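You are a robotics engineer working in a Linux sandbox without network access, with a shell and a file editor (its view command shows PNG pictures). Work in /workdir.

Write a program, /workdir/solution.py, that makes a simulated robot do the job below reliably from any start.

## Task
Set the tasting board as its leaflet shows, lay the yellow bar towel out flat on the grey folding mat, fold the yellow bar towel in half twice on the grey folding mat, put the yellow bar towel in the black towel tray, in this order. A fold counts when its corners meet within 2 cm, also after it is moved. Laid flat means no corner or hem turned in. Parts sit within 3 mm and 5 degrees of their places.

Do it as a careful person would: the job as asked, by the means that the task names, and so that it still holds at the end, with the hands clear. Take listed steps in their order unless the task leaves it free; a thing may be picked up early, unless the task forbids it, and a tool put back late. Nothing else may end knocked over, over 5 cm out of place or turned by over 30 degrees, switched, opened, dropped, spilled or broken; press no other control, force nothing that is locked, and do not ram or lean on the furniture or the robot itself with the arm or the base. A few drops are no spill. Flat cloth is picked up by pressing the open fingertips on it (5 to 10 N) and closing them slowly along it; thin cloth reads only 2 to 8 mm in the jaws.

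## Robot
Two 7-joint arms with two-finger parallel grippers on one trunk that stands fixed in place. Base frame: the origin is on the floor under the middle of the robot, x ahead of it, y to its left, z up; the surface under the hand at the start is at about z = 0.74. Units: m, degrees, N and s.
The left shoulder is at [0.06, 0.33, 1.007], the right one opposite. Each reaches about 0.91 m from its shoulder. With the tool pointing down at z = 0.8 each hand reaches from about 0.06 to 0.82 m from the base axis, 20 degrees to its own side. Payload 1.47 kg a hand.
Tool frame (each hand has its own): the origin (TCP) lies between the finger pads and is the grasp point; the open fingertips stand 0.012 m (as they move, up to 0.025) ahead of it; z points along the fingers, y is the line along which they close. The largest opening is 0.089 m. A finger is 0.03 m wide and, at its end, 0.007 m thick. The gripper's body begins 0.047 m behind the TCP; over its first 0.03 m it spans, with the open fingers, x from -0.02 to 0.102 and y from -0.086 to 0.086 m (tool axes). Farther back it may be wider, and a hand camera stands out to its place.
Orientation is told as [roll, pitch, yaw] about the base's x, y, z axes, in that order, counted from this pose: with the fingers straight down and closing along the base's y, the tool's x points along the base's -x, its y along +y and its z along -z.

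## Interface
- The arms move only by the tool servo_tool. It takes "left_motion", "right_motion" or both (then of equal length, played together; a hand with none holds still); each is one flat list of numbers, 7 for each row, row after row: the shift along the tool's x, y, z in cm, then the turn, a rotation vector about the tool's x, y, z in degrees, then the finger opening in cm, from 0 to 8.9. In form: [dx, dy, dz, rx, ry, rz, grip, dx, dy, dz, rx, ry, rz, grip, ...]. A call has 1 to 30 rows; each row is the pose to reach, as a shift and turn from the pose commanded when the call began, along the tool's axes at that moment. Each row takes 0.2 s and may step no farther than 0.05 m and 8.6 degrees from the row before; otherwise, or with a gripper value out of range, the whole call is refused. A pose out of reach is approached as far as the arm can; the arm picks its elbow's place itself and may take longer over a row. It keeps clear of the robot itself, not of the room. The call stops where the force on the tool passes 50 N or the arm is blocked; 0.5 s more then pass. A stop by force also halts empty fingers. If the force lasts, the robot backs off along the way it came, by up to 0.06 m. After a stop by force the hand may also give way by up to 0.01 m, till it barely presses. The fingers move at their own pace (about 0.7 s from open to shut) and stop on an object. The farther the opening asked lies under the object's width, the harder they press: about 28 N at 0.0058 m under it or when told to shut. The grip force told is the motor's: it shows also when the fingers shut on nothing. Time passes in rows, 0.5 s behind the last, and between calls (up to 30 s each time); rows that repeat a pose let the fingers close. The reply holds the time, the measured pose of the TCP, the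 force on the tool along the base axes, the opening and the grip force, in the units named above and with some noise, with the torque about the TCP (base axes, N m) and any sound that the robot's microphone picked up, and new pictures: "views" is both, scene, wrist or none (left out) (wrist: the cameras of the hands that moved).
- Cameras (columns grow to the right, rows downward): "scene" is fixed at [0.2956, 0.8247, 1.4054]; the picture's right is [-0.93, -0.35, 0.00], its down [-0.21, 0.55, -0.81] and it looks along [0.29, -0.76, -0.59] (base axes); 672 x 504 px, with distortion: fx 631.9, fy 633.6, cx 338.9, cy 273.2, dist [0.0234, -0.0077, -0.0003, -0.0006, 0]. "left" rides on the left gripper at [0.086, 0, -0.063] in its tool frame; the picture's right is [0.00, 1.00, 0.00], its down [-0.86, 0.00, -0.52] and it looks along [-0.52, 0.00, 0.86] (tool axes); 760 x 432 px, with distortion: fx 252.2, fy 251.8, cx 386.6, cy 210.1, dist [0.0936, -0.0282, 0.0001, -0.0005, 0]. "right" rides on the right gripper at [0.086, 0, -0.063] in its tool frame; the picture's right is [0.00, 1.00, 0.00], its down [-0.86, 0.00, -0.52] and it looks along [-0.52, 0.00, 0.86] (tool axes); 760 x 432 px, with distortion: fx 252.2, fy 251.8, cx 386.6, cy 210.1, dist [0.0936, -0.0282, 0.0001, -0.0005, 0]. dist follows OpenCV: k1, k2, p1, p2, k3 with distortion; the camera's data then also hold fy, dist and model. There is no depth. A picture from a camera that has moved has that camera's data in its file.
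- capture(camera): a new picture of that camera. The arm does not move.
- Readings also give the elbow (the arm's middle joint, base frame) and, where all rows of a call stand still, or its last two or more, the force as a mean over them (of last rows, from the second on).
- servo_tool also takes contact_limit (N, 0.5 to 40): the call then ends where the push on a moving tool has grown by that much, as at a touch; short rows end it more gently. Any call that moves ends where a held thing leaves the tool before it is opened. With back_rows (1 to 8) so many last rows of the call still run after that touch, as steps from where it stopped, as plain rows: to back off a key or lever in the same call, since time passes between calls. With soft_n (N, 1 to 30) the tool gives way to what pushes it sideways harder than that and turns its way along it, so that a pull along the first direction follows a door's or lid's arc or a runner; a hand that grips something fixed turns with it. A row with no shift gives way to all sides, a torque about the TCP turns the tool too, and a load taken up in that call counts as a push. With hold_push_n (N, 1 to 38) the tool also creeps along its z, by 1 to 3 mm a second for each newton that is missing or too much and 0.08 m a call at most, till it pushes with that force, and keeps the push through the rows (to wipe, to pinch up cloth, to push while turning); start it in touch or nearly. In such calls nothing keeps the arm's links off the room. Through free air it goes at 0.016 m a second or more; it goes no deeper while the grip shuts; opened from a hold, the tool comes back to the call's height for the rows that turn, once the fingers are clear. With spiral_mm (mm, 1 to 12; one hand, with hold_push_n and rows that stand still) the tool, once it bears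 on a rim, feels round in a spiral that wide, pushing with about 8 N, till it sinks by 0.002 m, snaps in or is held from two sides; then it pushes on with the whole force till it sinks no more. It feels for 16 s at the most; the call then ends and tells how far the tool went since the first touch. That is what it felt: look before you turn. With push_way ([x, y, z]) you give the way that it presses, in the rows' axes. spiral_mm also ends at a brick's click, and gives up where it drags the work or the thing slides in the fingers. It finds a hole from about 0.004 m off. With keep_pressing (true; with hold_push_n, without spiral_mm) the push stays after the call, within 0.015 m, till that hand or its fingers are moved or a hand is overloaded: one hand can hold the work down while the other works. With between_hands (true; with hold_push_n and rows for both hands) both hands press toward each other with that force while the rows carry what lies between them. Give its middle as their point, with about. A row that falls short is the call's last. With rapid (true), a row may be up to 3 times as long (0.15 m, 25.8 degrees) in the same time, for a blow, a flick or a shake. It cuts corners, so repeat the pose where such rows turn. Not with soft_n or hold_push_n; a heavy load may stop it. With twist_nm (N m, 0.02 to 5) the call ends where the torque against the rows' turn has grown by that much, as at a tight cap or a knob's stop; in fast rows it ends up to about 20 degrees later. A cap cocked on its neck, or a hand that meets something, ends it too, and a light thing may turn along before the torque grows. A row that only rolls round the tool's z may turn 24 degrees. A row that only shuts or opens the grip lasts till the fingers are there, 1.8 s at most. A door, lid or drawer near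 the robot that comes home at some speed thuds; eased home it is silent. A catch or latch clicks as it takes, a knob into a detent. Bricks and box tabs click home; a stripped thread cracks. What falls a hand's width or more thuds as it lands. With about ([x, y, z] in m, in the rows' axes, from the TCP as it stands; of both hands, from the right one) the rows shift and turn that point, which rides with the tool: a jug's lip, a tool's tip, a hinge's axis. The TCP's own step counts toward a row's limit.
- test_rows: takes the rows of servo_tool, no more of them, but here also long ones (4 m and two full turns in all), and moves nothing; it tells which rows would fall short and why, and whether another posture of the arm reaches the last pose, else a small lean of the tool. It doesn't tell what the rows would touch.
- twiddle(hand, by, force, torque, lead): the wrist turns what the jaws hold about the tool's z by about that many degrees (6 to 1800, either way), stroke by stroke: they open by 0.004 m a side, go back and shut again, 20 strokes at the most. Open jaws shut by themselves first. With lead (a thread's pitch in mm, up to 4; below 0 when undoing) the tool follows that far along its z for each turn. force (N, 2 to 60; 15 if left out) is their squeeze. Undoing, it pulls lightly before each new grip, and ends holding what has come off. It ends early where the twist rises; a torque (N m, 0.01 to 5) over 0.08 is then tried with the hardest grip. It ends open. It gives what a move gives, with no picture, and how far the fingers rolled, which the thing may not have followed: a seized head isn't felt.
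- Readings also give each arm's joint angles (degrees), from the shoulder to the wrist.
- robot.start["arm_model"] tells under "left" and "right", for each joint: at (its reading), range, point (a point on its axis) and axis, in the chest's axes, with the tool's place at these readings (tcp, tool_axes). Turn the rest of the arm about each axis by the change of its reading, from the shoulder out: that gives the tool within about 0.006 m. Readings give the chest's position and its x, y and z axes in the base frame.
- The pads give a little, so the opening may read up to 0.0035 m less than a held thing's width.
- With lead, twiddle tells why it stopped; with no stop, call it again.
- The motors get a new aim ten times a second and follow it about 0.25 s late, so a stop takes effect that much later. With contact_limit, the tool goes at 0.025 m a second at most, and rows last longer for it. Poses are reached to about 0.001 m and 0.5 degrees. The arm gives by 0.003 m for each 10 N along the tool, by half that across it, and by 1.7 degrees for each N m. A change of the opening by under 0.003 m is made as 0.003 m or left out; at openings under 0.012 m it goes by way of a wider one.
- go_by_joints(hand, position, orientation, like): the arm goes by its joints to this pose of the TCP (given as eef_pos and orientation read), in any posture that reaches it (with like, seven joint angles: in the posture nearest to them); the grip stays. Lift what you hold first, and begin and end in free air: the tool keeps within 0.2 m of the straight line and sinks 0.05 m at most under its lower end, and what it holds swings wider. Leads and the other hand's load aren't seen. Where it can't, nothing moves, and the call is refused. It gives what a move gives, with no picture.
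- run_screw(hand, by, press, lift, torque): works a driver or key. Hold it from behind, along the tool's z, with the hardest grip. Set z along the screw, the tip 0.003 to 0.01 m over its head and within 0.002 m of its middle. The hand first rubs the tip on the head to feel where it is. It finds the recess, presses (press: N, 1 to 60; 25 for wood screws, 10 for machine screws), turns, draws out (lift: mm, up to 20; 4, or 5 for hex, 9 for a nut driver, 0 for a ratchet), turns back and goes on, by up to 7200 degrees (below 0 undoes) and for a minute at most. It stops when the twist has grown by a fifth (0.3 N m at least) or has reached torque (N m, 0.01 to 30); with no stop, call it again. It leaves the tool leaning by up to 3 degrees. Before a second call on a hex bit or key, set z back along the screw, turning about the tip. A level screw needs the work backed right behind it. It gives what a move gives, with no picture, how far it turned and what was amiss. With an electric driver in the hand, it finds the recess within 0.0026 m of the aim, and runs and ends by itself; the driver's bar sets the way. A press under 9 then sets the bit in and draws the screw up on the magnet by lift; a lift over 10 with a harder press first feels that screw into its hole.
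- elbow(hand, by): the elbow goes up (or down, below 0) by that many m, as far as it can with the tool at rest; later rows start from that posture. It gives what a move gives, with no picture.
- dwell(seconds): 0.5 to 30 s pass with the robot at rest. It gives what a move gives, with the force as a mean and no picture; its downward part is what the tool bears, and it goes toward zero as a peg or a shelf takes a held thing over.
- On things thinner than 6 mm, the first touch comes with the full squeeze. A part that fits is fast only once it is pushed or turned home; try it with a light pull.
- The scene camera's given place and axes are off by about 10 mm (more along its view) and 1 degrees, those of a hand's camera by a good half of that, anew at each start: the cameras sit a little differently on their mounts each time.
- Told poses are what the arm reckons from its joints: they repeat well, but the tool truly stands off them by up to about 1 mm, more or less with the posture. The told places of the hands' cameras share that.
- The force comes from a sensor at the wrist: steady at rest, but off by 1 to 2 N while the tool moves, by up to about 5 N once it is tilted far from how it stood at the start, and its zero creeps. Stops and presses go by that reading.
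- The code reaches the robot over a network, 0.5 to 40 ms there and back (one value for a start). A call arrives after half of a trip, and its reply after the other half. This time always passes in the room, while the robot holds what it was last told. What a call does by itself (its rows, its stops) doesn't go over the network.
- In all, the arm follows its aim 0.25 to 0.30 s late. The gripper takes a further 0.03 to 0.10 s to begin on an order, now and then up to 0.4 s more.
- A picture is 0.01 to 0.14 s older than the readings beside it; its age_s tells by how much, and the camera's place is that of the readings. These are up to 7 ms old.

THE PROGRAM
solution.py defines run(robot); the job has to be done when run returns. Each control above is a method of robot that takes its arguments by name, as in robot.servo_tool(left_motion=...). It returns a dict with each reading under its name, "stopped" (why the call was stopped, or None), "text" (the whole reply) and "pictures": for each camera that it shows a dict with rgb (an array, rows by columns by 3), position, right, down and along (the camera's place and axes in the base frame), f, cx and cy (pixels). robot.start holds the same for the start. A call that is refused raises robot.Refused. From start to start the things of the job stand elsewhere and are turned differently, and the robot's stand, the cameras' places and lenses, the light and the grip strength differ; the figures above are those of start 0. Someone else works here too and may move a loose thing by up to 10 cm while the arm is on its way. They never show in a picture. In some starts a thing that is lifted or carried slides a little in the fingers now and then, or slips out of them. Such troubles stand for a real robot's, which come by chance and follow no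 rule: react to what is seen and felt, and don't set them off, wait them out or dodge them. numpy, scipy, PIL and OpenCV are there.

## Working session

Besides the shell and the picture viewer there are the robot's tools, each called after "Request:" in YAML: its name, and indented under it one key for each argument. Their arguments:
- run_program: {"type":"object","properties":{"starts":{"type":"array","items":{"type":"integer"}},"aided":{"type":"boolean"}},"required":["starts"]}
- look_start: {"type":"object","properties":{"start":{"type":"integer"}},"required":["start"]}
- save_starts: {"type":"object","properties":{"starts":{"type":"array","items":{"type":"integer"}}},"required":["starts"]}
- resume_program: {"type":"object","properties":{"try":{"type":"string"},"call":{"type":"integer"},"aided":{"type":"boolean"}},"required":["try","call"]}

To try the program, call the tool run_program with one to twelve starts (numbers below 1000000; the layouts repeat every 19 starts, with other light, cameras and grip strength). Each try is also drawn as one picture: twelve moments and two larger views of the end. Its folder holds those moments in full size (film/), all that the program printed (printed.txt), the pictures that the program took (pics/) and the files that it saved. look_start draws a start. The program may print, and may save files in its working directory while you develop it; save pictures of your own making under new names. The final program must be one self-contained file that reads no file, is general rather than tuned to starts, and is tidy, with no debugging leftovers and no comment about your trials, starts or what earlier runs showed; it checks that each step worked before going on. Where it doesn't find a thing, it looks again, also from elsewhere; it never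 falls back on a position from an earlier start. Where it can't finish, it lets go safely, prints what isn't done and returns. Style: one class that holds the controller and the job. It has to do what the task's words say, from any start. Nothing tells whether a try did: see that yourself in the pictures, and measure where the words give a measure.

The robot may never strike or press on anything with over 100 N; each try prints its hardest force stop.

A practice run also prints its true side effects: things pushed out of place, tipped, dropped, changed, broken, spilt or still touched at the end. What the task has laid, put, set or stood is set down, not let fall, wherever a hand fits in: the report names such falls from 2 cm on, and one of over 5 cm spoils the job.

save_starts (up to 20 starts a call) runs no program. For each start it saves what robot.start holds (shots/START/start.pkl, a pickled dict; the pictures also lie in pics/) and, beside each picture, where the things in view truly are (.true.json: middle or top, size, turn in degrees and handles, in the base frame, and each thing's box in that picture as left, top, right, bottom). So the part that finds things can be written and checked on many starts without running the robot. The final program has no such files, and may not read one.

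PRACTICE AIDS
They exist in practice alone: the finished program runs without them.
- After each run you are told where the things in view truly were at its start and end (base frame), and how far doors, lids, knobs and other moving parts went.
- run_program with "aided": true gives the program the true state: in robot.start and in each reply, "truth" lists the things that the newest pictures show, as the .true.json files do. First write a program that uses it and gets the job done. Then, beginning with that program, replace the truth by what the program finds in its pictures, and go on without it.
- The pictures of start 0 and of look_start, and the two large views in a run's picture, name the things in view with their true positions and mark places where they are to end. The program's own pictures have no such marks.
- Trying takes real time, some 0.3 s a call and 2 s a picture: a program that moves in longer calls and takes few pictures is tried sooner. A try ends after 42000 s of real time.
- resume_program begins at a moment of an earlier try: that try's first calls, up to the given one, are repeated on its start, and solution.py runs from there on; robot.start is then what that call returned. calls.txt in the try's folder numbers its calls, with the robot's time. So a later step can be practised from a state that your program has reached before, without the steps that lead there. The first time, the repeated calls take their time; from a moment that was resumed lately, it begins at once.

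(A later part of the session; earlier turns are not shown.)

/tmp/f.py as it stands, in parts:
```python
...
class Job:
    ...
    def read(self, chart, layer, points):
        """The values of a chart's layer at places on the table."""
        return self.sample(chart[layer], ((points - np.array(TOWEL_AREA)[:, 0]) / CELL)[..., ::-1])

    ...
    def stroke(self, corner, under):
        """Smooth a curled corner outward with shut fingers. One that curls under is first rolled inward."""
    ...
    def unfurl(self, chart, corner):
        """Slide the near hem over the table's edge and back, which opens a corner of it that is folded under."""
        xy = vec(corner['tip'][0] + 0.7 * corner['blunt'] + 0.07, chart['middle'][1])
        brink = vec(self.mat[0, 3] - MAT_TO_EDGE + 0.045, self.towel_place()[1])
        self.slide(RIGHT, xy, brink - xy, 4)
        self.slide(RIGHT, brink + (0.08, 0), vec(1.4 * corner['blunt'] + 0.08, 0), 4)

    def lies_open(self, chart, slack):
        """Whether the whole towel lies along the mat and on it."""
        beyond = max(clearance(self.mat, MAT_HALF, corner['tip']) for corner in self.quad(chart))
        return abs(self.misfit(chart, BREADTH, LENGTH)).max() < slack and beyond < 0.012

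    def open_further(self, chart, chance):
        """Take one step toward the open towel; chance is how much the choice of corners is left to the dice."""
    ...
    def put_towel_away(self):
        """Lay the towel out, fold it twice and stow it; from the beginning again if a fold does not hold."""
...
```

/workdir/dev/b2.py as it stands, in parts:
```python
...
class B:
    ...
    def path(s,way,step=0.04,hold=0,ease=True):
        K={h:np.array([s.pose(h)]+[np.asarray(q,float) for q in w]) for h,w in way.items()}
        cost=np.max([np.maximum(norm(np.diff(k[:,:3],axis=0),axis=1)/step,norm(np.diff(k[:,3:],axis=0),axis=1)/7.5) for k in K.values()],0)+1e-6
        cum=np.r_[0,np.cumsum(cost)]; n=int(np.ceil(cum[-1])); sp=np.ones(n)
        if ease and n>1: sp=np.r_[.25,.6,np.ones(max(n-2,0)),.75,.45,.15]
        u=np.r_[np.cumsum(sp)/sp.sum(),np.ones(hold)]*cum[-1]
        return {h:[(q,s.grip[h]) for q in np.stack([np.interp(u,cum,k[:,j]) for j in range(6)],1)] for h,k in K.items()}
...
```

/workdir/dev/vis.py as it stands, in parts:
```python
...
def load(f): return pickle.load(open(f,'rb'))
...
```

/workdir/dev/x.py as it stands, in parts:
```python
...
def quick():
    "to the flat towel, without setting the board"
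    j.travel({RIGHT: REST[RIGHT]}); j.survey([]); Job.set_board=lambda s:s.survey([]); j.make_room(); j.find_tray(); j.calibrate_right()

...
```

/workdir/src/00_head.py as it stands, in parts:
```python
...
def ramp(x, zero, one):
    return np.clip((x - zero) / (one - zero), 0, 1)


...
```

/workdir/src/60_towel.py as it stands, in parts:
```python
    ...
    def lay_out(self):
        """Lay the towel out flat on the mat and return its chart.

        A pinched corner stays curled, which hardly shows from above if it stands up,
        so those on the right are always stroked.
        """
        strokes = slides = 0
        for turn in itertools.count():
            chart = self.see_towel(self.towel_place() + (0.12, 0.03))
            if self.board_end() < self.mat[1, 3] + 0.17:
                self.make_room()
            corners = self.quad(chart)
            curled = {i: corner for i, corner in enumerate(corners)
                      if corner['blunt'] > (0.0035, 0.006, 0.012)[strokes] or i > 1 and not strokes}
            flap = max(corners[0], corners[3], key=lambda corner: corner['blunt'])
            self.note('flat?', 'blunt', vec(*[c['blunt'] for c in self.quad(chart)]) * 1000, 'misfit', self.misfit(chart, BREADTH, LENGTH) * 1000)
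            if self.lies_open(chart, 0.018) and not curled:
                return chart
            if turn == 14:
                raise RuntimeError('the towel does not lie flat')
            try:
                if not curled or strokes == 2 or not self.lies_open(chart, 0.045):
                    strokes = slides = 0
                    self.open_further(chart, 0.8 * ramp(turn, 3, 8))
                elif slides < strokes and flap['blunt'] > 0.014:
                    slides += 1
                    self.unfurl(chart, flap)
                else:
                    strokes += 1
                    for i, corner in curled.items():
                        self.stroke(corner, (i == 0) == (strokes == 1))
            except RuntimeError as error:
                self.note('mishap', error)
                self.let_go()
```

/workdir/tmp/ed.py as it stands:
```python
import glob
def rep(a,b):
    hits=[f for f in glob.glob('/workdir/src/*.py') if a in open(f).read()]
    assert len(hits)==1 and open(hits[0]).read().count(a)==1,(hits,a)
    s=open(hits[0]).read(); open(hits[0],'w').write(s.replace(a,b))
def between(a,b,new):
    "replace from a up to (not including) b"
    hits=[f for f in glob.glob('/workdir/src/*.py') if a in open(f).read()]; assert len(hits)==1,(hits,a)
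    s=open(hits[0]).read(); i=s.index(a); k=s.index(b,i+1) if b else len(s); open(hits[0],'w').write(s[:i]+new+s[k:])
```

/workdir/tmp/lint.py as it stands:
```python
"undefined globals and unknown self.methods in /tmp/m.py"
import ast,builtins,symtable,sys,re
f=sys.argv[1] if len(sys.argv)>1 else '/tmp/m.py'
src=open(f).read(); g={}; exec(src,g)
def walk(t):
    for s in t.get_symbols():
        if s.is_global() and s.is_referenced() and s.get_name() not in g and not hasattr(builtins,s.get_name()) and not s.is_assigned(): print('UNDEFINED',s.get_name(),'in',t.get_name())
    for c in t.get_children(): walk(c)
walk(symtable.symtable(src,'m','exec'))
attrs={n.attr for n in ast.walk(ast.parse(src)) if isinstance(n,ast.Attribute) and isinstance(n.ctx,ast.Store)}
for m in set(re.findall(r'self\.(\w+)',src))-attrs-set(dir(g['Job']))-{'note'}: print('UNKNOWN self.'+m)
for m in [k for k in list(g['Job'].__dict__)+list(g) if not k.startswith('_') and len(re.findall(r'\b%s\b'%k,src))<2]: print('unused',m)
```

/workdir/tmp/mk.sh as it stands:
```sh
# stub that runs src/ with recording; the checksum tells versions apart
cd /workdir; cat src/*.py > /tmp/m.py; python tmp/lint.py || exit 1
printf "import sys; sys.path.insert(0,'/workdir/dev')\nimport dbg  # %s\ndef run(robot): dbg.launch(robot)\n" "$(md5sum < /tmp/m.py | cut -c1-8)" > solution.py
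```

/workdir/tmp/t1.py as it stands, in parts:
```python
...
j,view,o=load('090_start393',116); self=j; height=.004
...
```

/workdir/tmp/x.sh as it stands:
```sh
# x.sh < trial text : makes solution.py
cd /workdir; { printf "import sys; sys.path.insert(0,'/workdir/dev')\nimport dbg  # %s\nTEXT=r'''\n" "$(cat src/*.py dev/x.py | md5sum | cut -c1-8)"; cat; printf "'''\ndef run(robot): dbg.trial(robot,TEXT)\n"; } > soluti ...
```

Request:
run_program:
  starts: [503,504,505,506,507,508,509,510,511,512,513,515]

```text
start 503: the program ran to its end; ended at 685 s after 369 calls; force stops 0; side effects: none; picture: runs/175_start503/film.png
truly, at the start (base frame, m): tasting board middle [0.518, 0.248, 0.752], turned -92.0 degrees; orange tasting cup middle [0.353, 0.201, 0.766], turned -138.0 degrees; orange name sign middle [0.346, 0.299, 0.78], turned -169.0 degrees; green tasting cup middle [0.313, 0.466, 0.766], turned -25.0 degrees; green name sign middle [0.413, 0.378, 0.78], turned 6.0 degrees; purple tasting cup middle [0.333, 0.362, 0.766], turned 90.0 degrees; purple name sign middle [0.432, 0.468, 0.78], turned -89.0 degrees; cocoa shaker middle [0.423, 0.198, 0.769], turned 157.0 degrees; yellow bar towel middle [0.701, -0.027, 0.744], its own corners [[0.671, 0.163, 0.741], [0.722, 0.019, 0.743], [0.711, -0.111, 0.744], [0.661, 0.096, 0.742]], 44% lying open; grey folding mat top [0.47, -0.1, 0.74], turned 90.0 degrees; black towel tray inside top [0.72, 0.355, 0.744], turned 90.0 degrees; black towel tray middle [0.72, 0.355, 0.752], turned -90.0 degrees
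truly, at the end (base frame, m): tasting board middle [0.518, 0.248, 0.752], turned -92.0 degrees; orange tasting cup middle [0.503, 0.337, 0.778], turned -30.0 degrees; orange name sign middle [0.557, 0.335, 0.789], turned -92.0 degrees; green tasting cup middle [0.5, 0.271, 0.778], turned -167.0 degrees; green name sign middle [0.555, 0.27, 0.789], turned -92.0 degrees; purple tasting cup middle [0.498, 0.205, 0.778], turned -13.0 degrees; purple name sign middle [0.552, 0.203, 0.789], turned -92.0 degrees; cocoa shaker middle [0.542, 0.141, 0.781], turned 85.0 degrees; yellow bar towel middle [0.72, 0.361, 0.749], its own corners [[0.782, 0.457, 0.752], [0.778, 0.459, 0.752], [0.785, 0.457, 0.746], [0.783, 0.456, 0.745]], 27% lying open; grey folding mat top [0.47, -0.1, 0.74], turned 90.0 degrees; black towel tray inside top [0.72, 0.355, 0.744], turned 90.0 degrees; orange t-shirt middle [0.46, -0.505, 0.749], its own corners (two of the hem, then the upper outer ends) [[0.488, -0.49, 0.748], [0.566, -0.411, 0.755], [0.54, -0.73, 0.741], [0.561, -0.438, 0.748]], the middle of its top edge [0.584, -0.475, 0.742], 46% lying open

start 504: the program ran to its end; ended at 671 s after 352 calls; force stops 0; side effects: none; picture: runs/175_start504/film.png
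truly, at the start (base frame, m): tasting board middle [0.486, 0.293, 0.752], turned -89.0 degrees; orange tasting cup middle [0.341, 0.262, 0.766], turned 4.0 degrees; orange name sign middle [0.287, 0.498, 0.78], turned -151.0 degrees; green tasting cup middle [0.387, 0.455, 0.766], turned 87.0 degrees; green name sign middle [0.279, 0.342, 0.78], turned -30.0 degrees; purple tasting cup middle [0.381, 0.348, 0.766], turned 175.0 degrees; purple name sign middle [0.312, 0.405, 0.78], turned -96.0 degrees; cocoa shaker middle [0.356, 0.18, 0.769], turned -150.0 degrees; yellow bar towel middle [0.679, -0.006, 0.745], its own corners [[0.632, 0.179, 0.741], [0.7, 0.043, 0.743], [0.699, -0.086, 0.743], [0.629, 0.113, 0.742]], 43% lying open; grey folding mat top [0.42, -0.1, 0.74], turned 90.0 degrees; black towel tray inside top [0.67, 0.355, 0.744], turned 90.0 degrees; black towel tray middle [0.67, 0.355, 0.752], turned -90.0 degrees
truly, at the end (base frame, m): tasting board middle [0.486, 0.293, 0.752], turned -89.0 degrees; orange tasting cup middle [0.466, 0.382, 0.778], turned 104.0 degrees; orange name sign middle [0.521, 0.383, 0.789], turned -89.0 degrees; green tasting cup middle [0.467, 0.316, 0.778], turned -15.0 degrees; green name sign middle [0.522, 0.317, 0.789], turned -89.0 degrees; purple tasting cup middle [0.468, 0.248, 0.778], turned 91.0 degrees; purple name sign middle [0.523, 0.251, 0.789], turned 91.0 degrees; cocoa shaker middle [0.515, 0.189, 0.781], turned 151.0 degrees; yellow bar towel middle [0.669, 0.357, 0.749], its own corners [[0.739, 0.45, 0.751], [0.735, 0.453, 0.746], [0.737, 0.447, 0.747], [0.736, 0.447, 0.745]], 26% lying open; grey folding mat top [0.42, -0.1, 0.74], turned 90.0 degrees; black towel tray inside top [0.67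, 0.355, 0.744], turned 90.0 degrees; orange t-shirt middle [0.41, -0.505, 0.749], its own corners (two of the hem, then the upper outer ends) [[0.438, -0.49, 0.748], [0.516, -0.411, 0.755], [0.49, -0.73, 0.741], [0.511, -0.438, 0.748]], the middle of its top edge [0.534, -0.475, 0.742], 46% lying open

start 505: the program ran to its end; ended at 630 s after 334 calls; force stops 0; side effects: none; picture: runs/175_start505/film.png
truly, at the start (base frame, m): tasting board middle [0.471, 0.188, 0.752], turned 88.0 degrees; orange tasting cup middle [0.364, 0.15, 0.766], turned 101.0 degrees; orange name sign middle [0.449, 0.388, 0.78], turned -35.0 degrees; green tasting cup middle [0.309, 0.344, 0.766], turned -4.0 degrees; green name sign middle [0.372, 0.064, 0.78], turned 63.0 degrees; purple tasting cup middle [0.343, 0.27, 0.766], turned 88.0 degrees; purple name sign middle [0.296, 0.179, 0.78], turned 118.0 degrees; cocoa shaker middle [0.313, 0.058, 0.769], turned -15.0 degrees; yellow bar towel middle [0.706, -0.1, 0.744], its own corners [[0.659, 0.087, 0.741], [0.73, -0.05, 0.743], [0.726, -0.181, 0.743], [0.657, 0.02, 0.742]], 44% lying open; grey folding mat top [0.42, -0.2, 0.74], turned 90.0 degrees; black towel tray inside top [0.67, 0.255, 0.744], turned 90.0 degrees; black towel tray middle [0.67, 0.255, 0.752], turned -90.0 degrees
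truly, at the end (base frame, m): tasting board middle [0.471, 0.188, 0.752], turned 88.0 degrees; orange tasting cup middle [0.486, 0.099, 0.778], turned 28.0 degrees; orange name sign middle [0.431, 0.101, 0.789], turned -92.0 degrees; green tasting cup middle [0.488, 0.164, 0.778], turned -77.0 degrees; green name sign middle [0.434, 0.167, 0.789], turned 88.0 degrees; purple tasting cup middle [0.492, 0.23, 0.778], turned 5.0 degrees; purple name sign middle [0.436, 0.233, 0.789], turned 88.0 degrees; cocoa shaker middle [0.449, 0.294, 0.781], turned -57.0 degrees; yellow bar towel middle [0.662, 0.263, 0.749], its own corners [[0.74, 0.352, 0.753], [0.737, 0.352, 0.751], [0.738, 0.35, 0.746], [0.736, 0.346, 0.745]], 26% lying open; grey folding mat top [0.42, -0.2, 0.74], turned 90.0 degrees; black towel tray inside top [0.67, 0.255, 0.744], turned 90.0 degrees; orange t-shirt middle [0.41, -0.605, 0.749], its own corners (two of the hem, then the upper outer ends) [[0.438, -0.59, 0.748], [0.516, -0.511, 0.755], [0.49, -0.83, 0.741], [0.511, -0.538, 0.748]], the middle of its top edge [0.534, -0.575, 0.742], 46% lying open

start 506: the program ran to its end; ended at 672 s after 365 calls; force stops 0; side effects: none; picture: runs/175_start506/film.png
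truly, at the start (base frame, m): tasting board middle [0.417, 0.298, 0.752], turned -92.0 degrees; orange tasting cup middle [0.38, 0.106, 0.766], turned 64.0 degrees; orange name sign middle [0.211, 0.338, 0.78], turned 77.0 degrees; green tasting cup middle [0.287, 0.378, 0.766], turned 44.0 degrees; green name sign middle [0.229, 0.112, 0.78], turned 90.0 degrees; purple tasting cup middle [0.227, 0.197, 0.766], turned 23.0 degrees; purple name sign middle [0.309, 0.3, 0.78], turned -16.0 degrees; cocoa shaker middle [0.291, 0.116, 0.769], turned -162.0 degrees; yellow bar towel middle [0.608, -0.061, 0.744], its own corners [[0.593, 0.13, 0.741], [0.637, -0.019, 0.743], [0.611, -0.149, 0.744], [0.579, 0.064, 0.742]], 44% lying open; grey folding mat top [0.37, -0.15, 0.74], turned 90.0 degrees; black towel tray inside top [0.62, 0.305, 0.744], turned 90.0 degrees; black towel tray middle [0.62, 0.305, 0.752], turned -90.0 degrees
truly, at the end (base frame, m): tasting board middle [0.417, 0.298, 0.752], turned -92.0 degrees; orange tasting cup middle [0.402, 0.386, 0.778], turned -168.0 degrees; orange name sign middle [0.457, 0.385, 0.789], turned 88.0 degrees; green tasting cup middle [0.4, 0.32, 0.778], turned 146.0 degrees; green name sign middle [0.454, 0.319, 0.789], turned -92.0 degrees; purple tasting cup middle [0.397, 0.255, 0.778], turned -29.0 degrees; purple name sign middle [0.452, 0.253, 0.789], turned -92.0 degrees; cocoa shaker middle [0.441, 0.191, 0.781], turned 145.0 degrees; yellow bar towel middle [0.62, 0.301, 0.749], its own corners [[0.685, 0.398, 0.748], [0.688, 0.391, 0.747], [0.685, 0.399, 0.746], [0.682, 0.398, 0.745]], 27% lying open; grey folding mat top [0.37, -0.15, 0.74], turned 90.0 degrees; black towel tray inside top [0.62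, 0.305, 0.744], turned 90.0 degrees; orange t-shirt middle [0.36, -0.555, 0.749], its own corners (two of the hem, then the upper outer ends) [[0.388, -0.539, 0.748], [0.466, -0.461, 0.755], [0.44, -0.779, 0.741], [0.461, -0.488, 0.748]], the middle of its top edge [0.484, -0.524, 0.742], 46% lying open

start 507: the program ran to its end; ended at 645 s after 346 calls; force stops 0; side effects: none; picture: runs/175_start507/film.png
truly, at the start (base frame, m): tasting board middle [0.476, 0.223, 0.752], turned -80.0 degrees; orange tasting cup middle [0.277, 0.144, 0.766], turned -23.0 degrees; orange name sign middle [0.293, 0.399, 0.78], turned -146.0 degrees; green tasting cup middle [0.369, 0.413, 0.766], turned 51.0 degrees; green name sign middle [0.306, 0.223, 0.78], turned 56.0 degrees; purple tasting cup middle [0.354, 0.3, 0.766], turned 95.0 degrees; purple name sign middle [0.352, 0.132, 0.78], turned -29.0 degrees; cocoa shaker middle [0.522, 0.398, 0.769], turned -54.0 degrees; yellow bar towel middle [0.67, -0.105, 0.744], its own corners [[0.625, 0.082, 0.741], [0.694, -0.058, 0.743], [0.687, -0.191, 0.743], [0.621, 0.015, 0.742]], 44% lying open; grey folding mat top [0.42, -0.15, 0.74], turned 90.0 degrees; black towel tray inside top [0.67, 0.305, 0.744], turned 90.0 degrees
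truly, at the end (base frame, m): tasting board middle [0.476, 0.223, 0.752], turned -80.0 degrees; orange tasting cup middle [0.443, 0.306, 0.778], turned -61.0 degrees; orange name sign middle [0.497, 0.316, 0.789], turned 100.0 degrees; green tasting cup middle [0.454, 0.241, 0.778], turned -38.0 degrees; green name sign middle [0.508, 0.251, 0.789], turned -80.0 degrees; purple tasting cup middle [0.466, 0.177, 0.778], turned 25.0 degrees; purple name sign middle [0.52, 0.187, 0.789], turned -79.0 degrees; cocoa shaker middle [0.523, 0.124, 0.781], turned -144.0 degrees; yellow bar towel middle [0.67, 0.304, 0.749], its own corners [[0.735, 0.404, 0.758], [0.733, 0.401, 0.755], [0.738, 0.398, 0.746], [0.737, 0.394, 0.745]], 27% lying open; grey folding mat top [0.42, -0.15, 0.74], turned 90.0 degrees; black towel tray inside top [0.67, 0.305, 0.744], turned 90.0 degrees; orange t-shirt middle [0.41, -0.555, 0.749], its own corners (two of the hem, then the upper outer ends) [[0.438, -0.54, 0.748], [0.516, -0.461, 0.755], [0.49, -0.78, 0.741], [0.511, -0.488, 0.748]], the middle of its top edge [0.534, -0.525, 0.742], 46% lying open

start 508: the program ran to its end; ended at 662 s after 341 calls; force stops 0; side effects: none; picture: runs/175_start508/film.png
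truly, at the start (base frame, m): tasting board middle [0.489, 0.162, 0.752], turned -85.0 degrees; orange tasting cup middle [0.283, 0.397, 0.766], turned -84.0 degrees; orange name sign middle [0.321, 0.263, 0.78], turned 1.0 degrees; green tasting cup middle [0.29, 0.081, 0.766], turned 174.0 degrees; green name sign middle [0.362, 0.133, 0.78], turned 158.0 degrees; purple tasting cup middle [0.359, 0.21, 0.766], turned 85.0 degrees; purple name sign middle [0.273, 0.32, 0.78], turned -104.0 degrees; cocoa shaker middle [0.353, 0.076, 0.769], turned -56.0 degrees; yellow bar towel middle [0.676, -0.088, 0.744], its own corners [[0.638, 0.101, 0.741], [0.703, -0.044, 0.743], [0.692, -0.173, 0.743], [0.632, 0.033, 0.742]], 44% lying open; grey folding mat top [0.42, -0.2, 0.74], turned 90.0 degrees; black towel tray inside top [0.67, 0.255, 0.744], turned 90.0 degrees; black towel tray middle [0.67, 0.255, 0.752], turned -90.0 degrees
truly, at the end (base frame, m): tasting board middle [0.489, 0.162, 0.752], turned -85.0 degrees; orange tasting cup middle [0.463, 0.248, 0.778], turned 171.0 degrees; orange name sign middle [0.517, 0.253, 0.789], turned -85.0 degrees; green tasting cup middle [0.469, 0.183, 0.778], turned 141.0 degrees; green name sign middle [0.523, 0.187, 0.789], turned 95.0 degrees; purple tasting cup middle [0.475, 0.117, 0.778], turned 20.0 degrees; purple name sign middle [0.53, 0.122, 0.789], turned 95.0 degrees; cocoa shaker middle [0.526, 0.06, 0.781], turned -100.0 degrees; yellow bar towel middle [0.67, 0.261, 0.749], its own corners [[0.735, 0.356, 0.753], [0.735, 0.351, 0.752], [0.739, 0.354, 0.747], [0.736, 0.354, 0.745]], 26% lying open; grey folding mat top [0.42, -0.2, 0.74], turned 90.0 degrees; black towel tray inside top [0.67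, 0.255, 0.744], turned 90.0 degrees; orange t-shirt middle [0.41, -0.605, 0.749], its own corners (two of the hem, then the upper outer ends) [[0.438, -0.589, 0.748], [0.516, -0.511, 0.755], [0.49, -0.829, 0.741], [0.511, -0.538, 0.748]], the middle of its top edge [0.534, -0.574, 0.742], 46% lying open; short post middle [0.525, 0.725, 0.779], turned 90.0 degrees

start 509: the program ran to its end; ended at 682 s after 364 calls; force stops 0; side effects: none; picture: runs/175_start509/film.png
truly, at the start (base frame, m): tasting board middle [0.427, 0.113, 0.752], turned 83.0 degrees; orange tasting cup middle [0.428, 0.308, 0.766], turned -7.0 degrees; orange name sign middle [0.235, 0.349, 0.78], turned -15.0 degrees; green tasting cup middle [0.411, 0.382, 0.766], turned -86.0 degrees; green name sign middle [0.223, 0.194, 0.78], turned -130.0 degrees; purple tasting cup middle [0.265, 0.286, 0.766], turned 77.0 degrees; purple name sign middle [0.267, 0.117, 0.78], turned 54.0 degrees; cocoa shaker middle [0.35, 0.406, 0.769], turned -18.0 degrees; yellow bar towel middle [0.656, -0.05, 0.744], its own corners [[0.609, 0.137, 0.741], [0.68, 0.0, 0.743], [0.676, -0.131, 0.743], [0.607, 0.07, 0.742]], 44% lying open; grey folding mat top [0.37, -0.15, 0.74], turned 90.0 degrees; black towel tray inside top [0.62, 0.305, 0.744], turned 90.0 degrees; black towel tray middle [0.62, 0.305, 0.752], turned -90.0 degrees; leaflet middle [0.884, 0.25, 0.873], turned -90.0 degrees
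truly, at the end (base frame, m): tasting board middle [0.44, 0.157, 0.752], turned 78.0 degrees; orange tasting cup middle [0.44, 0.067, 0.778], turned -68.0 degrees; orange name sign middle [0.387, 0.078, 0.789], turned -102.0 degrees; green tasting cup middle [0.453, 0.131, 0.778], turned -169.0 degrees; green name sign middle [0.4, 0.142, 0.789], turned 79.0 degrees; purple tasting cup middle [0.466, 0.196, 0.778], turned -14.0 degrees; purple name sign middle [0.413, 0.207, 0.789], turned 79.0 degrees; cocoa shaker middle [0.434, 0.266, 0.781], turned -132.0 degrees; yellow bar towel middle [0.622, 0.312, 0.749], its own corners [[0.686, 0.407, 0.751], [0.682, 0.409, 0.751], [0.684, 0.41, 0.748], [0.683, 0.41, 0.746]], 27% lying open; grey folding mat top [0.37, -0.15, 0.74], turned 90.0 degrees; black towel tray inside top [0.62, 0.305, 0.744], turned 90.0 degrees; orange t-shirt middle [0.36, -0.555, 0.749], its own corners (two of the hem, then the upper outer ends) [[0.388, -0.54, 0.748], [0.465, -0.461, 0.755], [0.44, -0.78, 0.741], [0.461, -0.488, 0.748]], the middle of its top edge [0.484, -0.525, 0.742], 46% lying open

start 510: the program ran to its end; ended at 661 s after 354 calls; force stops 0; side effects: none; picture: runs/175_start510/film.png
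truly, at the start (base frame, m): tasting board middle [0.489, 0.273, 0.752], turned 92.0 degrees; orange tasting cup middle [0.264, 0.115, 0.766], turned -138.0 degrees; orange name sign middle [0.507, 0.086, 0.78], turned 172.0 degrees; green tasting cup middle [0.373, 0.264, 0.766], turned 33.0 degrees; green name sign middle [0.357, 0.387, 0.78], turned -99.0 degrees; purple tasting cup middle [0.281, 0.226, 0.766], turned -60.0 degrees; purple name sign middle [0.292, 0.314, 0.78], turned -128.0 degrees; cocoa shaker middle [0.372, 0.192, 0.769], turned 0.0 degrees; yellow bar towel middle [0.667, -0.129, 0.744], its own corners [[0.613, 0.055, 0.741], [0.685, -0.08, 0.743], [0.687, -0.212, 0.743], [0.612, -0.012, 0.742]], 44% lying open; grey folding mat top [0.42, -0.2, 0.74], turned 90.0 degrees; black towel tray inside top [0.67, 0.255, 0.744], turned 90.0 degrees; black towel tray middle [0.67, 0.255, 0.752], turned -90.0 degrees
truly, at the end (base frame, m): tasting board middle [0.489, 0.273, 0.752], turned 92.0 degrees; orange tasting cup middle [0.511, 0.185, 0.778], turned 179.0 degrees; orange name sign middle [0.456, 0.184, 0.789], turned 92.0 degrees; green tasting cup middle [0.509, 0.251, 0.778], turned -15.0 degrees; green name sign middle [0.453, 0.25, 0.789], turned 92.0 degrees; purple tasting cup middle [0.506, 0.317, 0.778], turned -118.0 degrees; purple name sign middle [0.452, 0.315, 0.789], turned 92.0 degrees; cocoa shaker middle [0.459, 0.377, 0.781], turned 111.0 degrees; yellow bar towel middle [0.676, 0.26, 0.749], its own corners [[0.736, 0.357, 0.756], [0.737, 0.358, 0.749], [0.738, 0.357, 0.747], [0.737, 0.356, 0.745]], 26% lying open; grey folding mat top [0.42, -0.2, 0.74], turned 90.0 degrees; black towel tray inside top [0.67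, 0.255, 0.744], turned 90.0 degrees; orange t-shirt middle [0.41, -0.605, 0.749], its own corners (two of the hem, then the upper outer ends) [[0.438, -0.589, 0.748], [0.516, -0.511, 0.755], [0.49, -0.829, 0.741], [0.511, -0.538, 0.748]], the middle of its top edge [0.534, -0.574, 0.742], 46% lying open

start 511: the program ran to its end; ended at 661 s after 348 calls; force stops 0; side effects: none; picture: runs/175_start511/film.png
truly, at the start (base frame, m): tasting board middle [0.494, 0.201, 0.752], turned -89.0 degrees; orange tasting cup middle [0.373, 0.084, 0.766], turned 74.0 degrees; orange name sign middle [0.268, 0.414, 0.78], turned 145.0 degrees; green tasting cup middle [0.394, 0.315, 0.766], turned 169.0 degrees; green name sign middle [0.389, 0.175, 0.78], turned 34.0 degrees; purple tasting cup middle [0.263, 0.284, 0.766], turned -74.0 degrees; purple name sign middle [0.354, 0.251, 0.78], turned 23.0 degrees; cocoa shaker middle [0.277, 0.12, 0.769], turned 57.0 degrees; yellow bar towel middle [0.683, -0.092, 0.744], its own corners [[0.646, 0.097, 0.741], [0.71, -0.046, 0.743], [0.698, -0.177, 0.743], [0.64, 0.03, 0.742]], 43% lying open; grey folding mat top [0.42, -0.2, 0.74], turned 90.0 degrees; black towel tray inside top [0.67, 0.255, 0.744], turned 90.0 degrees; black towel tray middle [0.67, 0.255, 0.752], turned -90.0 degrees
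truly, at the end (base frame, m): tasting board middle [0.494, 0.201, 0.752], turned -89.0 degrees; orange tasting cup middle [0.475, 0.289, 0.778], turned 25.0 degrees; orange name sign middle [0.529, 0.29, 0.789], turned 91.0 degrees; green tasting cup middle [0.475, 0.224, 0.778], turned 84.0 degrees; green name sign middle [0.53, 0.225, 0.789], turned -89.0 degrees; purple tasting cup middle [0.477, 0.158, 0.778], turned -153.0 degrees; purple name sign middle [0.531, 0.158, 0.789], turned -89.0 degrees; cocoa shaker middle [0.523, 0.097, 0.781], turned 8.0 degrees; yellow bar towel middle [0.678, 0.261, 0.75], its own corners [[0.737, 0.36, 0.757], [0.737, 0.358, 0.752], [0.737, 0.36, 0.745], [0.727, 0.353, 0.748]], 27% lying open; grey folding mat top [0.42, -0.2, 0.74], turned 90.0 degrees; black towel tray inside top [0.67, 0.255, 0.744], turned 90.0 degrees; orange t-shirt middle [0.41, -0.605, 0.749], its own corners (two of the hem, then the upper outer ends) [[0.438, -0.589, 0.748], [0.516, -0.511, 0.755], [0.49, -0.829, 0.741], [0.511, -0.538, 0.748]], the middle of its top edge [0.534, -0.574, 0.742], 46% lying open

start 512: the program ran to its end; ended at 684 s after 360 calls; force stops 0; side effects: none; picture: runs/175_start512/film.png
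truly, at the start (base frame, m): tasting board middle [0.48, 0.327, 0.752], turned -89.0 degrees; orange tasting cup middle [0.321, 0.278, 0.766], turned 113.0 degrees; orange name sign middle [0.318, 0.172, 0.78], turned 100.0 degrees; green tasting cup middle [0.348, 0.492, 0.766], turned 31.0 degrees; green name sign middle [0.394, 0.157, 0.78], turned -171.0 degrees; purple tasting cup middle [0.337, 0.372, 0.766], turned 72.0 degrees; purple name sign middle [0.261, 0.387, 0.78], turned -74.0 degrees; cocoa shaker middle [0.266, 0.212, 0.769], turned -77.0 degrees; yellow bar towel middle [0.675, -0.029, 0.744], its own corners [[0.636, 0.16, 0.741], [0.7, 0.02, 0.743], [0.691, -0.111, 0.743], [0.63, 0.093, 0.742]], 43% lying open; grey folding mat top [0.42, -0.1, 0.74], turned 90.0 degrees; black towel tray inside top [0.67, 0.355, 0.744], turned 90.0 degrees; short post middle [0.525, 0.825, 0.779], turned 90.0 degrees; valve rod middle [0.6, 0.8, 0.781], turned -90.0 degrees; valve stand middle [0.6, 0.8, 0.753], turned 90.0 degrees
truly, at the end (base frame, m): tasting board middle [0.48, 0.327, 0.752], turned -89.0 degrees; orange tasting cup middle [0.459, 0.414, 0.778], turned -146.0 degrees; orange name sign middle [0.514, 0.416, 0.789], turned -89.0 degrees; green tasting cup middle [0.461, 0.349, 0.778], turned 92.0 degrees; green name sign middle [0.516, 0.349, 0.789], turned -88.0 degrees; purple tasting cup middle [0.462, 0.283, 0.778], turned -28.0 degrees; purple name sign middle [0.517, 0.284, 0.789], turned -88.0 degrees; cocoa shaker middle [0.51, 0.222, 0.781], turned -136.0 degrees; yellow bar towel middle [0.666, 0.356, 0.75], its own corners [[0.734, 0.45, 0.753], [0.731, 0.45, 0.752], [0.734, 0.449, 0.746], [0.728, 0.447, 0.745]], 26%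 lying open; grey folding mat top [0.42, -0.1, 0.74], turned 90.0 degrees; black towel tray inside top [0.67, 0.355, 0.744], turned 90.0 degrees; orange t-shirt middle [0.41, -0.505, 0.749], its own corners (two of the hem, then the upper outer ends) [[0.438, -0.489, 0.748], [0.516, -0.411, 0.755], [0.49, -0.729, 0.741], [0.511, -0.438, 0.748]], the middle of its top edge [0.534, -0.474, 0.742], 46% lying open

start 513: the program ran to its end; ended at 670 s after 357 calls; force stops 0; side effects: none; picture: runs/175_start513/film.png
truly, at the start (base frame, m): tasting board middle [0.52, 0.164, 0.752], turned -94.0 degrees; orange tasting cup middle [0.397, 0.114, 0.766], turned 87.0 degrees; orange name sign middle [0.336, 0.132, 0.78], turned -95.0 degrees; green tasting cup middle [0.402, 0.278, 0.766], turned 32.0 degrees; green name sign middle [0.297, 0.344, 0.78], turned 101.0 degrees; purple tasting cup middle [0.405, 0.195, 0.766], turned 90.0 degrees; purple name sign middle [0.54, 0.342, 0.78], turned 102.0 degrees; cocoa shaker middle [0.329, 0.018, 0.769], turned 163.0 degrees; yellow bar towel middle [0.714, -0.174, 0.745], its own corners [[0.669, 0.012, 0.741], [0.736, -0.127, 0.743], [0.73, -0.258, 0.744], [0.666, -0.054, 0.742]], 44% lying open; grey folding mat top [0.47, -0.25, 0.74], turned 90.0 degrees; black towel tray inside top [0.72, 0.205, 0.744], turned 90.0 degrees; black towel tray middle [0.72, 0.205, 0.752], turned -90.0 degrees; leaflet middle [0.984, 0.15, 0.873], turned -90.0 degrees
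truly, at the end (base frame, m): tasting board middle [0.52, 0.164, 0.752], turned -94.0 degrees; orange tasting cup middle [0.509, 0.254, 0.778], turned 40.0 degrees; orange name sign middle [0.563, 0.249, 0.789], turned -94.0 degrees; green tasting cup middle [0.503, 0.188, 0.778], turned -13.0 degrees; green name sign middle [0.558, 0.184, 0.789], turned 86.0 degrees; purple tasting cup middle [0.498, 0.123, 0.778], turned 16.0 degrees; purple name sign middle [0.553, 0.118, 0.789], turned 85.0 degrees; cocoa shaker middle [0.54, 0.057, 0.781], turned 119.0 degrees; yellow bar towel middle [0.716, 0.205, 0.749], its own corners [[0.786, 0.3, 0.751], [0.782, 0.301, 0.746], [0.784, 0.297, 0.747], [0.783, 0.296, 0.745]], 26% lying open; grey folding mat top [0.47, -0.25, 0.74], turned 90.0 degrees; black towel tray inside top [0.72, 0.205, 0.744], turned 90.0 degrees; orange t-shirt middle [0.46, -0.655, 0.749], its own corners (two of the hem, then the upper outer ends) [[0.488, -0.64, 0.748], [0.566, -0.561, 0.755], [0.54, -0.88, 0.741], [0.561, -0.588, 0.748]], the middle of its top edge [0.584, -0.625, 0.742], 46% lying open

start 515: the program ran to its end; ended at 643 s after 340 calls; force stops 0; side effects: none; picture: runs/175_start515/film.png
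truly, at the start (base frame, m): tasting board middle [0.488, 0.146, 0.752], turned -96.0 degrees; orange tasting cup middle [0.368, 0.069, 0.766], turned -131.0 degrees; orange name sign middle [0.263, 0.222, 0.78], turned -123.0 degrees; green tasting cup middle [0.342, 0.333, 0.766], turned 78.0 degrees; green name sign middle [0.269, 0.316, 0.78], turned -75.0 degrees; purple tasting cup middle [0.342, 0.199, 0.766], turned -59.0 degrees; purple name sign middle [0.36, 0.393, 0.78], turned 179.0 degrees; cocoa shaker middle [0.28, 0.079, 0.769], turned 144.0 degrees; yellow bar towel middle [0.654, -0.14, 0.744], its own corners [[0.624, 0.05, 0.741], [0.678, -0.093, 0.743], [0.664, -0.226, 0.744], [0.616, -0.016, 0.742]], 44% lying open; grey folding mat top [0.42, -0.2, 0.74], turned 90.0 degrees; black towel tray inside top [0.67, 0.255, 0.744], turned 90.0 degrees; black towel tray middle [0.67, 0.255, 0.752], turned -90.0 degrees
truly, at the end (base frame, m): tasting board middle [0.488, 0.146, 0.752], turned -96.0 degrees; orange tasting cup middle [0.479, 0.236, 0.778], turned 167.0 degrees; orange name sign middle [0.534, 0.23, 0.789], turned 84.0 degrees; green tasting cup middle [0.473, 0.171, 0.778], turned -18.0 degrees; green name sign middle [0.527, 0.164, 0.789], turned -96.0 degrees; purple tasting cup middle [0.465, 0.105, 0.778], turned -135.0 degrees; purple name sign middle [0.52, 0.099, 0.789], turned 84.0 degrees; cocoa shaker middle [0.505, 0.038, 0.781], turned 97.0 degrees; yellow bar towel middle [0.671, 0.257, 0.749], its own corners [[0.737, 0.352, 0.754], [0.734, 0.352, 0.753], [0.738, 0.352, 0.749], [0.736, 0.35, 0.747]], 27% lying open; grey folding mat top [0.42, -0.2, 0.74], turned 90.0 degrees; black towel tray inside top [0.67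, 0.255, 0.744], turned 90.0 degrees; orange t-shirt middle [0.41, -0.605, 0.749], its own corners (two of the hem, then the upper outer ends) [[0.438, -0.589, 0.748], [0.516, -0.511, 0.755], [0.49, -0.829, 0.741], [0.511, -0.538, 0.748]], the middle of its top edge [0.534, -0.574, 0.742], 46% lying open; short post middle [0.525, 0.725, 0.779], turned 90.0 degrees
```

```bash
cd /workdir; cat > tmp/meas.py <<'E'
import sys,numpy as np
# start | board x y turn | oc os gc gs pc ps shaker xy | sign turns | corners xyz
seats=np.array([(-88.5,-18.8),(-88.5,36.2),(-22.5,-18.8),(-22.5,36.2),(43.5,-18.8),(43.5,36.2),(105.5,27.3)])
for l in sys.stdin:
    s,b,p,t,c=[np.array(x.split(),float) for x in l.split('|')]; p=p.reshape(7,2)-b[:2]; c=c.reshape(4,3)
    def err(a):
        a=np.radians(a); return np.linalg.norm(p@np.array([[np.cos(a),-np.sin(a)],[np.sin(a),np.cos(a)]])-seats,axis=1)
    print(int(s[0]),'parts max %.1f mm'%err(b[2]).max(),'signs max %d deg'%abs((t-b[2]+90)%180-90).max(),'corners %.0f mm (xy %.0f)'%(np.linalg.norm(c[:,None]-c,axis=2).max(),np.linalg.norm((c[:,None]-c)[...,:2],axis=2).max()))
E
python tmp/meas.py <<'E'
503|518 248 -92|503 337 557 335 500 271 555 270 498 205 552 203 542 141|-92 -92 -92|782 457 752 778 459 752 785 457 746 783 456 745
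504|486 293 -89|466 382 521 383 467 316 522 317 468 248 523 251 515 189|-89 -89 91|739 450 751 735 453 746 737 447 747 736 447 745
505|471 188 88|486 99 431 101 488 164 434 167 492 230 436 233 449 294|-92 88 88|740 352 753 737 352 751 738 350 746 736 346 745
506|417 298 -92|402 386 457 385 400 320 454 319 397 255 452 253 441 191|88 -92 -92|685 398 748 688 391 747 685 399 746 682 398 745
507|476 223 -80|443 306 497 316 454 241 508 251 466 177 520 187 523 124|100 -80 -79|735 404 758 733 401 755 738 398 746 737 394 745
508|489 162 -85|463 248 517 253 469 183 523 187 475 117 530 122 526 60|-85 95 95|735 356 753 735 351 752 739 354 747 736 354 745
509|440 157 78|440 67 387 78 453 131 400 142 466 196 413 207 434 266|-102 79 79|686 407 751 682 409 751 684 410 748 683 410 746
510|489 273 92|511 185 456 184 509 251 453 250 506 317 452 315 459 377|92 92 92|736 357 756 737 358 749 738 357 747 737 356 745
511|494 201 -89|475 289 529 290 475 224 530 225 477 158 531 158 523 97|91 -89 -89|737 360 757 737 358 752 737 360 745 727 353 748
512|480 327 -89|459 414 514 416 461 349 516 349 462 283 517 284 510 222|-89 -88 -88|734 450 753 731 450 752 734 449 746 728 447 745
513|520 164 -94|509 254 563 249 503 188 558 184 498 123 553 118 540 57|-94 86 85|786 300 751 782 301 746 784 297 747 783 296 745
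515|488 146 -96|479 236 534 230 473 171 527 164 465 105 520 99 505 38|84 -96 84|737 352 754 734 352 753 738 352 749 736 350 747
E
cat runs/175*/printed.txt | head; ls runs/175_start509/pics | tail -n 80 | tr '\n' ' ' | cut -c1-900
```

```text
503 parts max 0.8 mm signs max 0 deg corners 9 mm (xy 7)
504 parts max 1.2 mm signs max 0 deg corners 7 mm (xy 6)
505 parts max 1.6 mm signs max 0 deg corners 11 mm (xy 7)
506 parts max 1.5 mm signs max 0 deg corners 9 mm (xy 9)
507 parts max 1.8 mm signs max 1 deg corners 17 mm (xy 10)
508 parts max 1.2 mm signs max 0 deg corners 8 mm (xy 5)
509 parts max 1.5 mm signs max 1 deg corners 7 mm (xy 4)
510 parts max 1.1 mm signs max 0 deg corners 11 mm (xy 2)
511 parts max 1.4 mm signs max 0 deg corners 15 mm (xy 12)
512 parts max 1.3 mm signs max 1 deg corners 10 mm (xy 7)
513 parts max 1.6 mm signs max 1 deg corners 8 mm (xy 5)
515 parts max 1.5 mm signs max 0 deg corners 7 mm (xy 4)
202_left.json 202_left.png 204_left.json 204_left.png 207_left.json 207_left.png 209_left.json 209_left.png 211_left.json 211_left.png 215_left.json 215_left.png 220_left.json 220_left.png 223_left.json 223_left.png 225_left.json 225_left.png 227_left.json 227_left.png 229_left.json 229_left.png 232_right.json 232_right.png 234_right.json 234_right.png 237_right.json 237_right.png 239_right.json 239_right.png 241_right.json 241_right.png 244_right.json 244_right.png 248_left.json 248_left.png 256_right.json 256_right.png 277_right.json 277_right.png 280_right.json 280_right.png 287_left.json 287_left.png 304_right.json 304_right.png 306_right.json 306_right.png 328_right.json 328_right.png 330_right.json 330_right.png 332_left.json 332_left.png 333_right.json 333_right.png 345_right.json 345_right.png 349_left.json 349_left.png 367_left.json 367_left.png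 378_right.json 378_right.png 382_
```

```bash
cd /workdir; cat > tmp/stages.py <<'E'
import sys,glob,json,cv2,os,numpy as np
def lev(f,area=((.15,.67),(-.52,.18)),cell=.0028):
    c=json.load(open(f[:-3]+'json')); c=c.get('camera',c); im=cv2.imread(f)
    xs,ys=(np.arange(a,b,cell/2)[::-1] for a,b in area); P=np.stack(np.broadcast_arrays(xs[:,None],ys[None],.743),-1)-c['position']
    s=P@np.array([c['right'],c['down'],c['along']]).T; x,y=s[...,0]/s[...,2],s[...,1]/s[...,2]; r=np.minimum(x*x+y*y,3); g=1+c['dist'][0]*r+c['dist'][1]*r*r
    o=cv2.remap(im,np.float32(c.get('f',c.get('fx'))*x*g+c['cx']),np.float32(c['fy']*y*g+c['cy']),cv2.INTER_LINEAR)
    return cv2.resize(o,None,fx=.5,fy=.5,interpolation=cv2.INTER_AREA)
T=[]
for r in sorted(glob.glob('runs/%s*'%sys.argv[1])):
    F=sorted(glob.glob(r+'/pics/*.png')); N=[(int(os.path.basename(f)[:3]),'right' in f) for f in F]
    k=[i for i in range(3,len(N)-1) if N[i+1][0]==N[i][0]+1 and N[i+1][1] and not N[i][1]][-1]
    after=[f for f in F[k+2:] if 'right' in f]
    for f in (F[k-1],after[0],after[-1]):
        im=lev(f); cv2.putText(im,r[-3:]+' '+os.path.basename(f)[:3],(3,12),0,.4,(0,0,255),1); T.append(im)
while len(T)%6: T.append(T[0]*0)
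cv2.imwrite('tmp/a.png',np.vstack([np.hstack(T[i:i+6]) for i in range(0,len(T),6)]))
E
python tmp/stages.py 175
```

```text
(no output)
```

View /workdir/tmp/a.png

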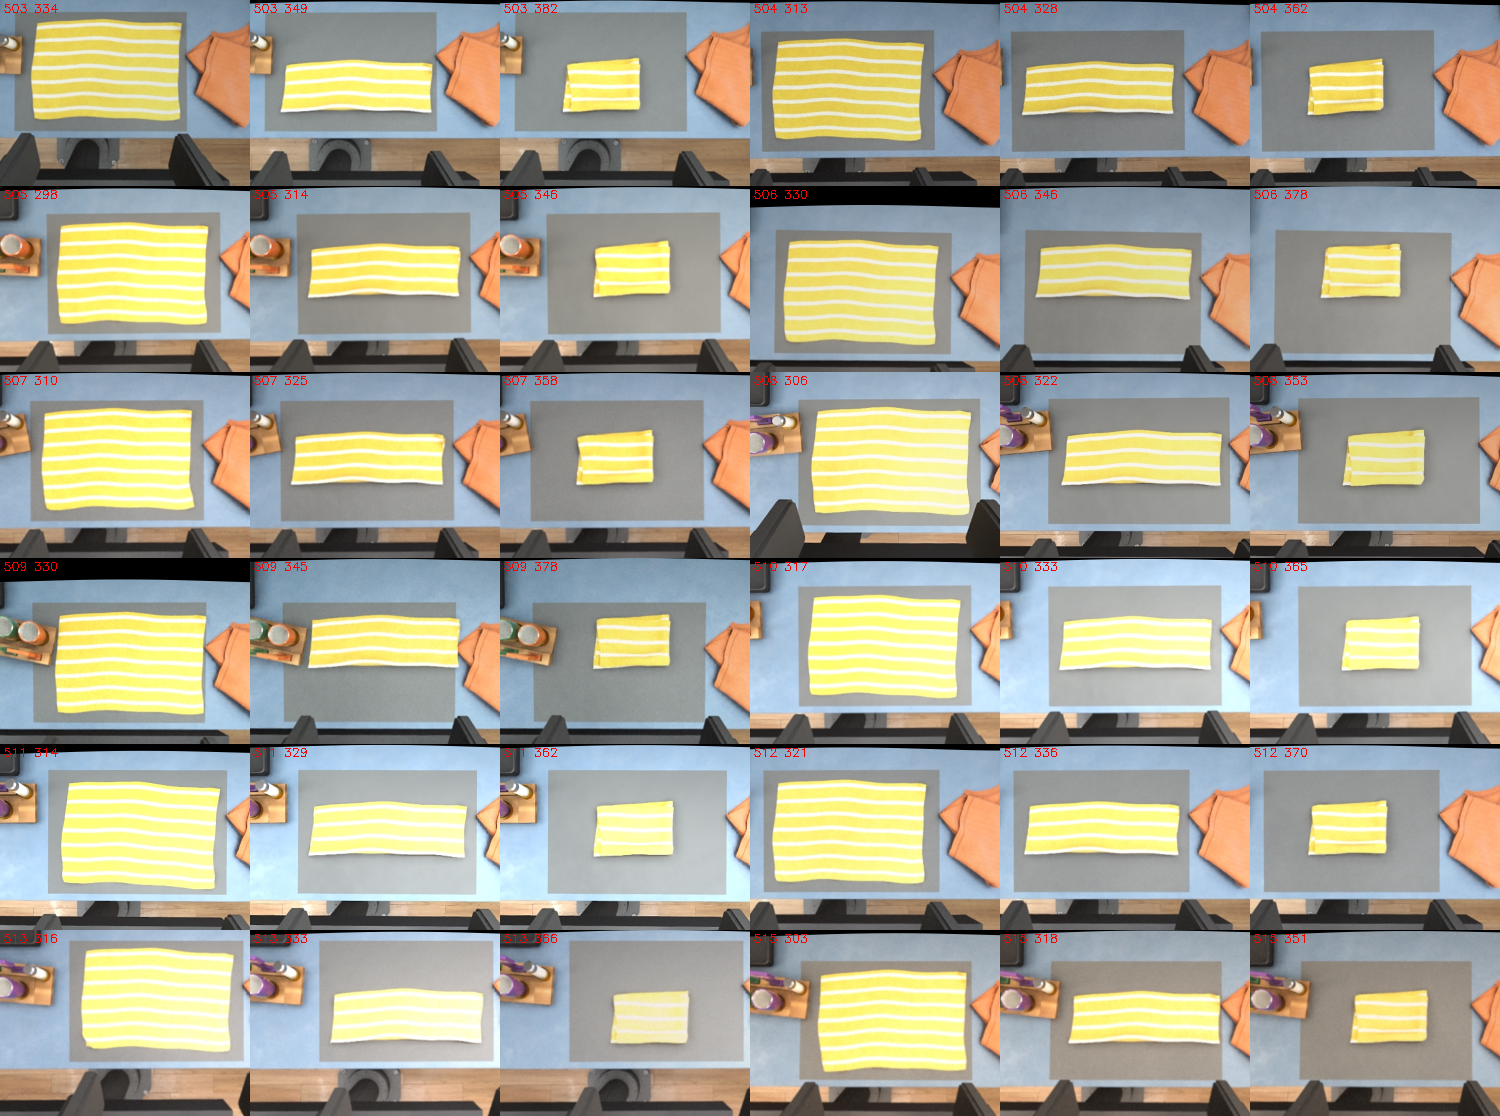

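```bash
cd /workdir; ls runs/175_start513/pics | grep png | sed -n '/^28/,/^32/p' | tr '\n' ' '; python - <<'E'
import sys; sys.argv=['','zzz']
src=open('tmp/stages.py').read().split('T=[]')[0]; exec(src)
F=[f for f in sorted(glob.glob('runs/175_start513/pics/*.png')) if 270<=int(os.path.basename(f)[:3])<=321]
k=[i for i,f in enumerate(F) if '316' in f][0]
T=[]
for f in F[k-2:k+2]:
    im=lev(f,((.29,.43),(-.13,.01)),.0005); cv2.putText(im,os.path.basename(f),(3,12),0,.4,(0,0,255),1); T.append(im)
cv2.imwrite('tmp/a.png',np.hstack(T))
print([(s,s%19) for s in (1008,2017,3006,4014,5003,6011,7019,8006,91237,123456,654321,777777)])
E
```

```text
285_left.png 299_right.png 301_right.png 314_right.png 316_right.png 319_left.png 320_right.png [(1008, 1), (2017, 3), (3006, 4), (4014, 5), (5003, 6), (6011, 7), (7019, 8), (8006, 7), (91237, 18), (123456, 13), (654321, 18), (777777, 12)]
```

View /workdir/tmp/a.png

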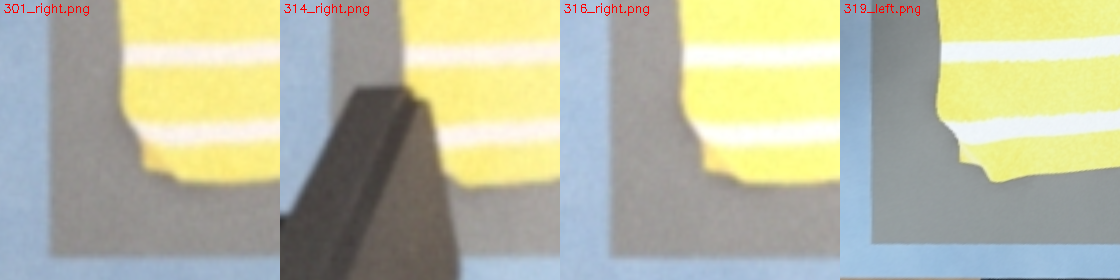

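```bash
cd /workdir/tmp && python - <<'E'
from ed import *
rep("        strokes = slides = 0\n        for turn","        strokes, slid = 0, False\n        for turn")
rep("""key=lambda corner: corner['blunt'])
            self.note('flat?'""","""key=lambda corner: corner['blunt'])
            stuck = not slid and flap['blunt'] > (np.inf, 0.014, 0.0065)[strokes]
            self.note('flat?'""")
rep("if self.lies_open(chart, 0.018) and not curled:","if self.lies_open(chart, 0.018) and not (curled or stuck):")
between("                if not curled or strokes == 2 or not self.lies_open(chart, 0.045):","            except RuntimeError as error:","""                if self.lies_open(chart, 0.045) and stuck:
                    slid = True
                    self.unfurl(chart, flap)
                elif self.lies_open(chart, 0.045) and curled and strokes < 2:
                    strokes += 1
                    for i, corner in curled.items():
                        self.stroke(corner, (i == 0) == (strokes == 1))
                else:
                    strokes, slid = 0, False
                    self.open_further(chart, 0.8 * ramp(turn, 3, 8))
""")
E
cd /workdir; n=$(ls runs/175_start513/pics | grep png | grep -vc "^000"); k=$(ls runs/175_start513/pics | grep png | grep -v "^000" | grep -n "^301" | cut -d: -f1); echo $n $k $(grep -c capture runs/175_start513/calls.txt); grep capture runs/175_start513/calls.txt | sed -n "${k}p"; sh tmp/mk.sh; sh tmp/x.sh <<'E'
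quick()
j.put_towel_away()
E
```

```text
81 65 81
261 431.8 s capture
```

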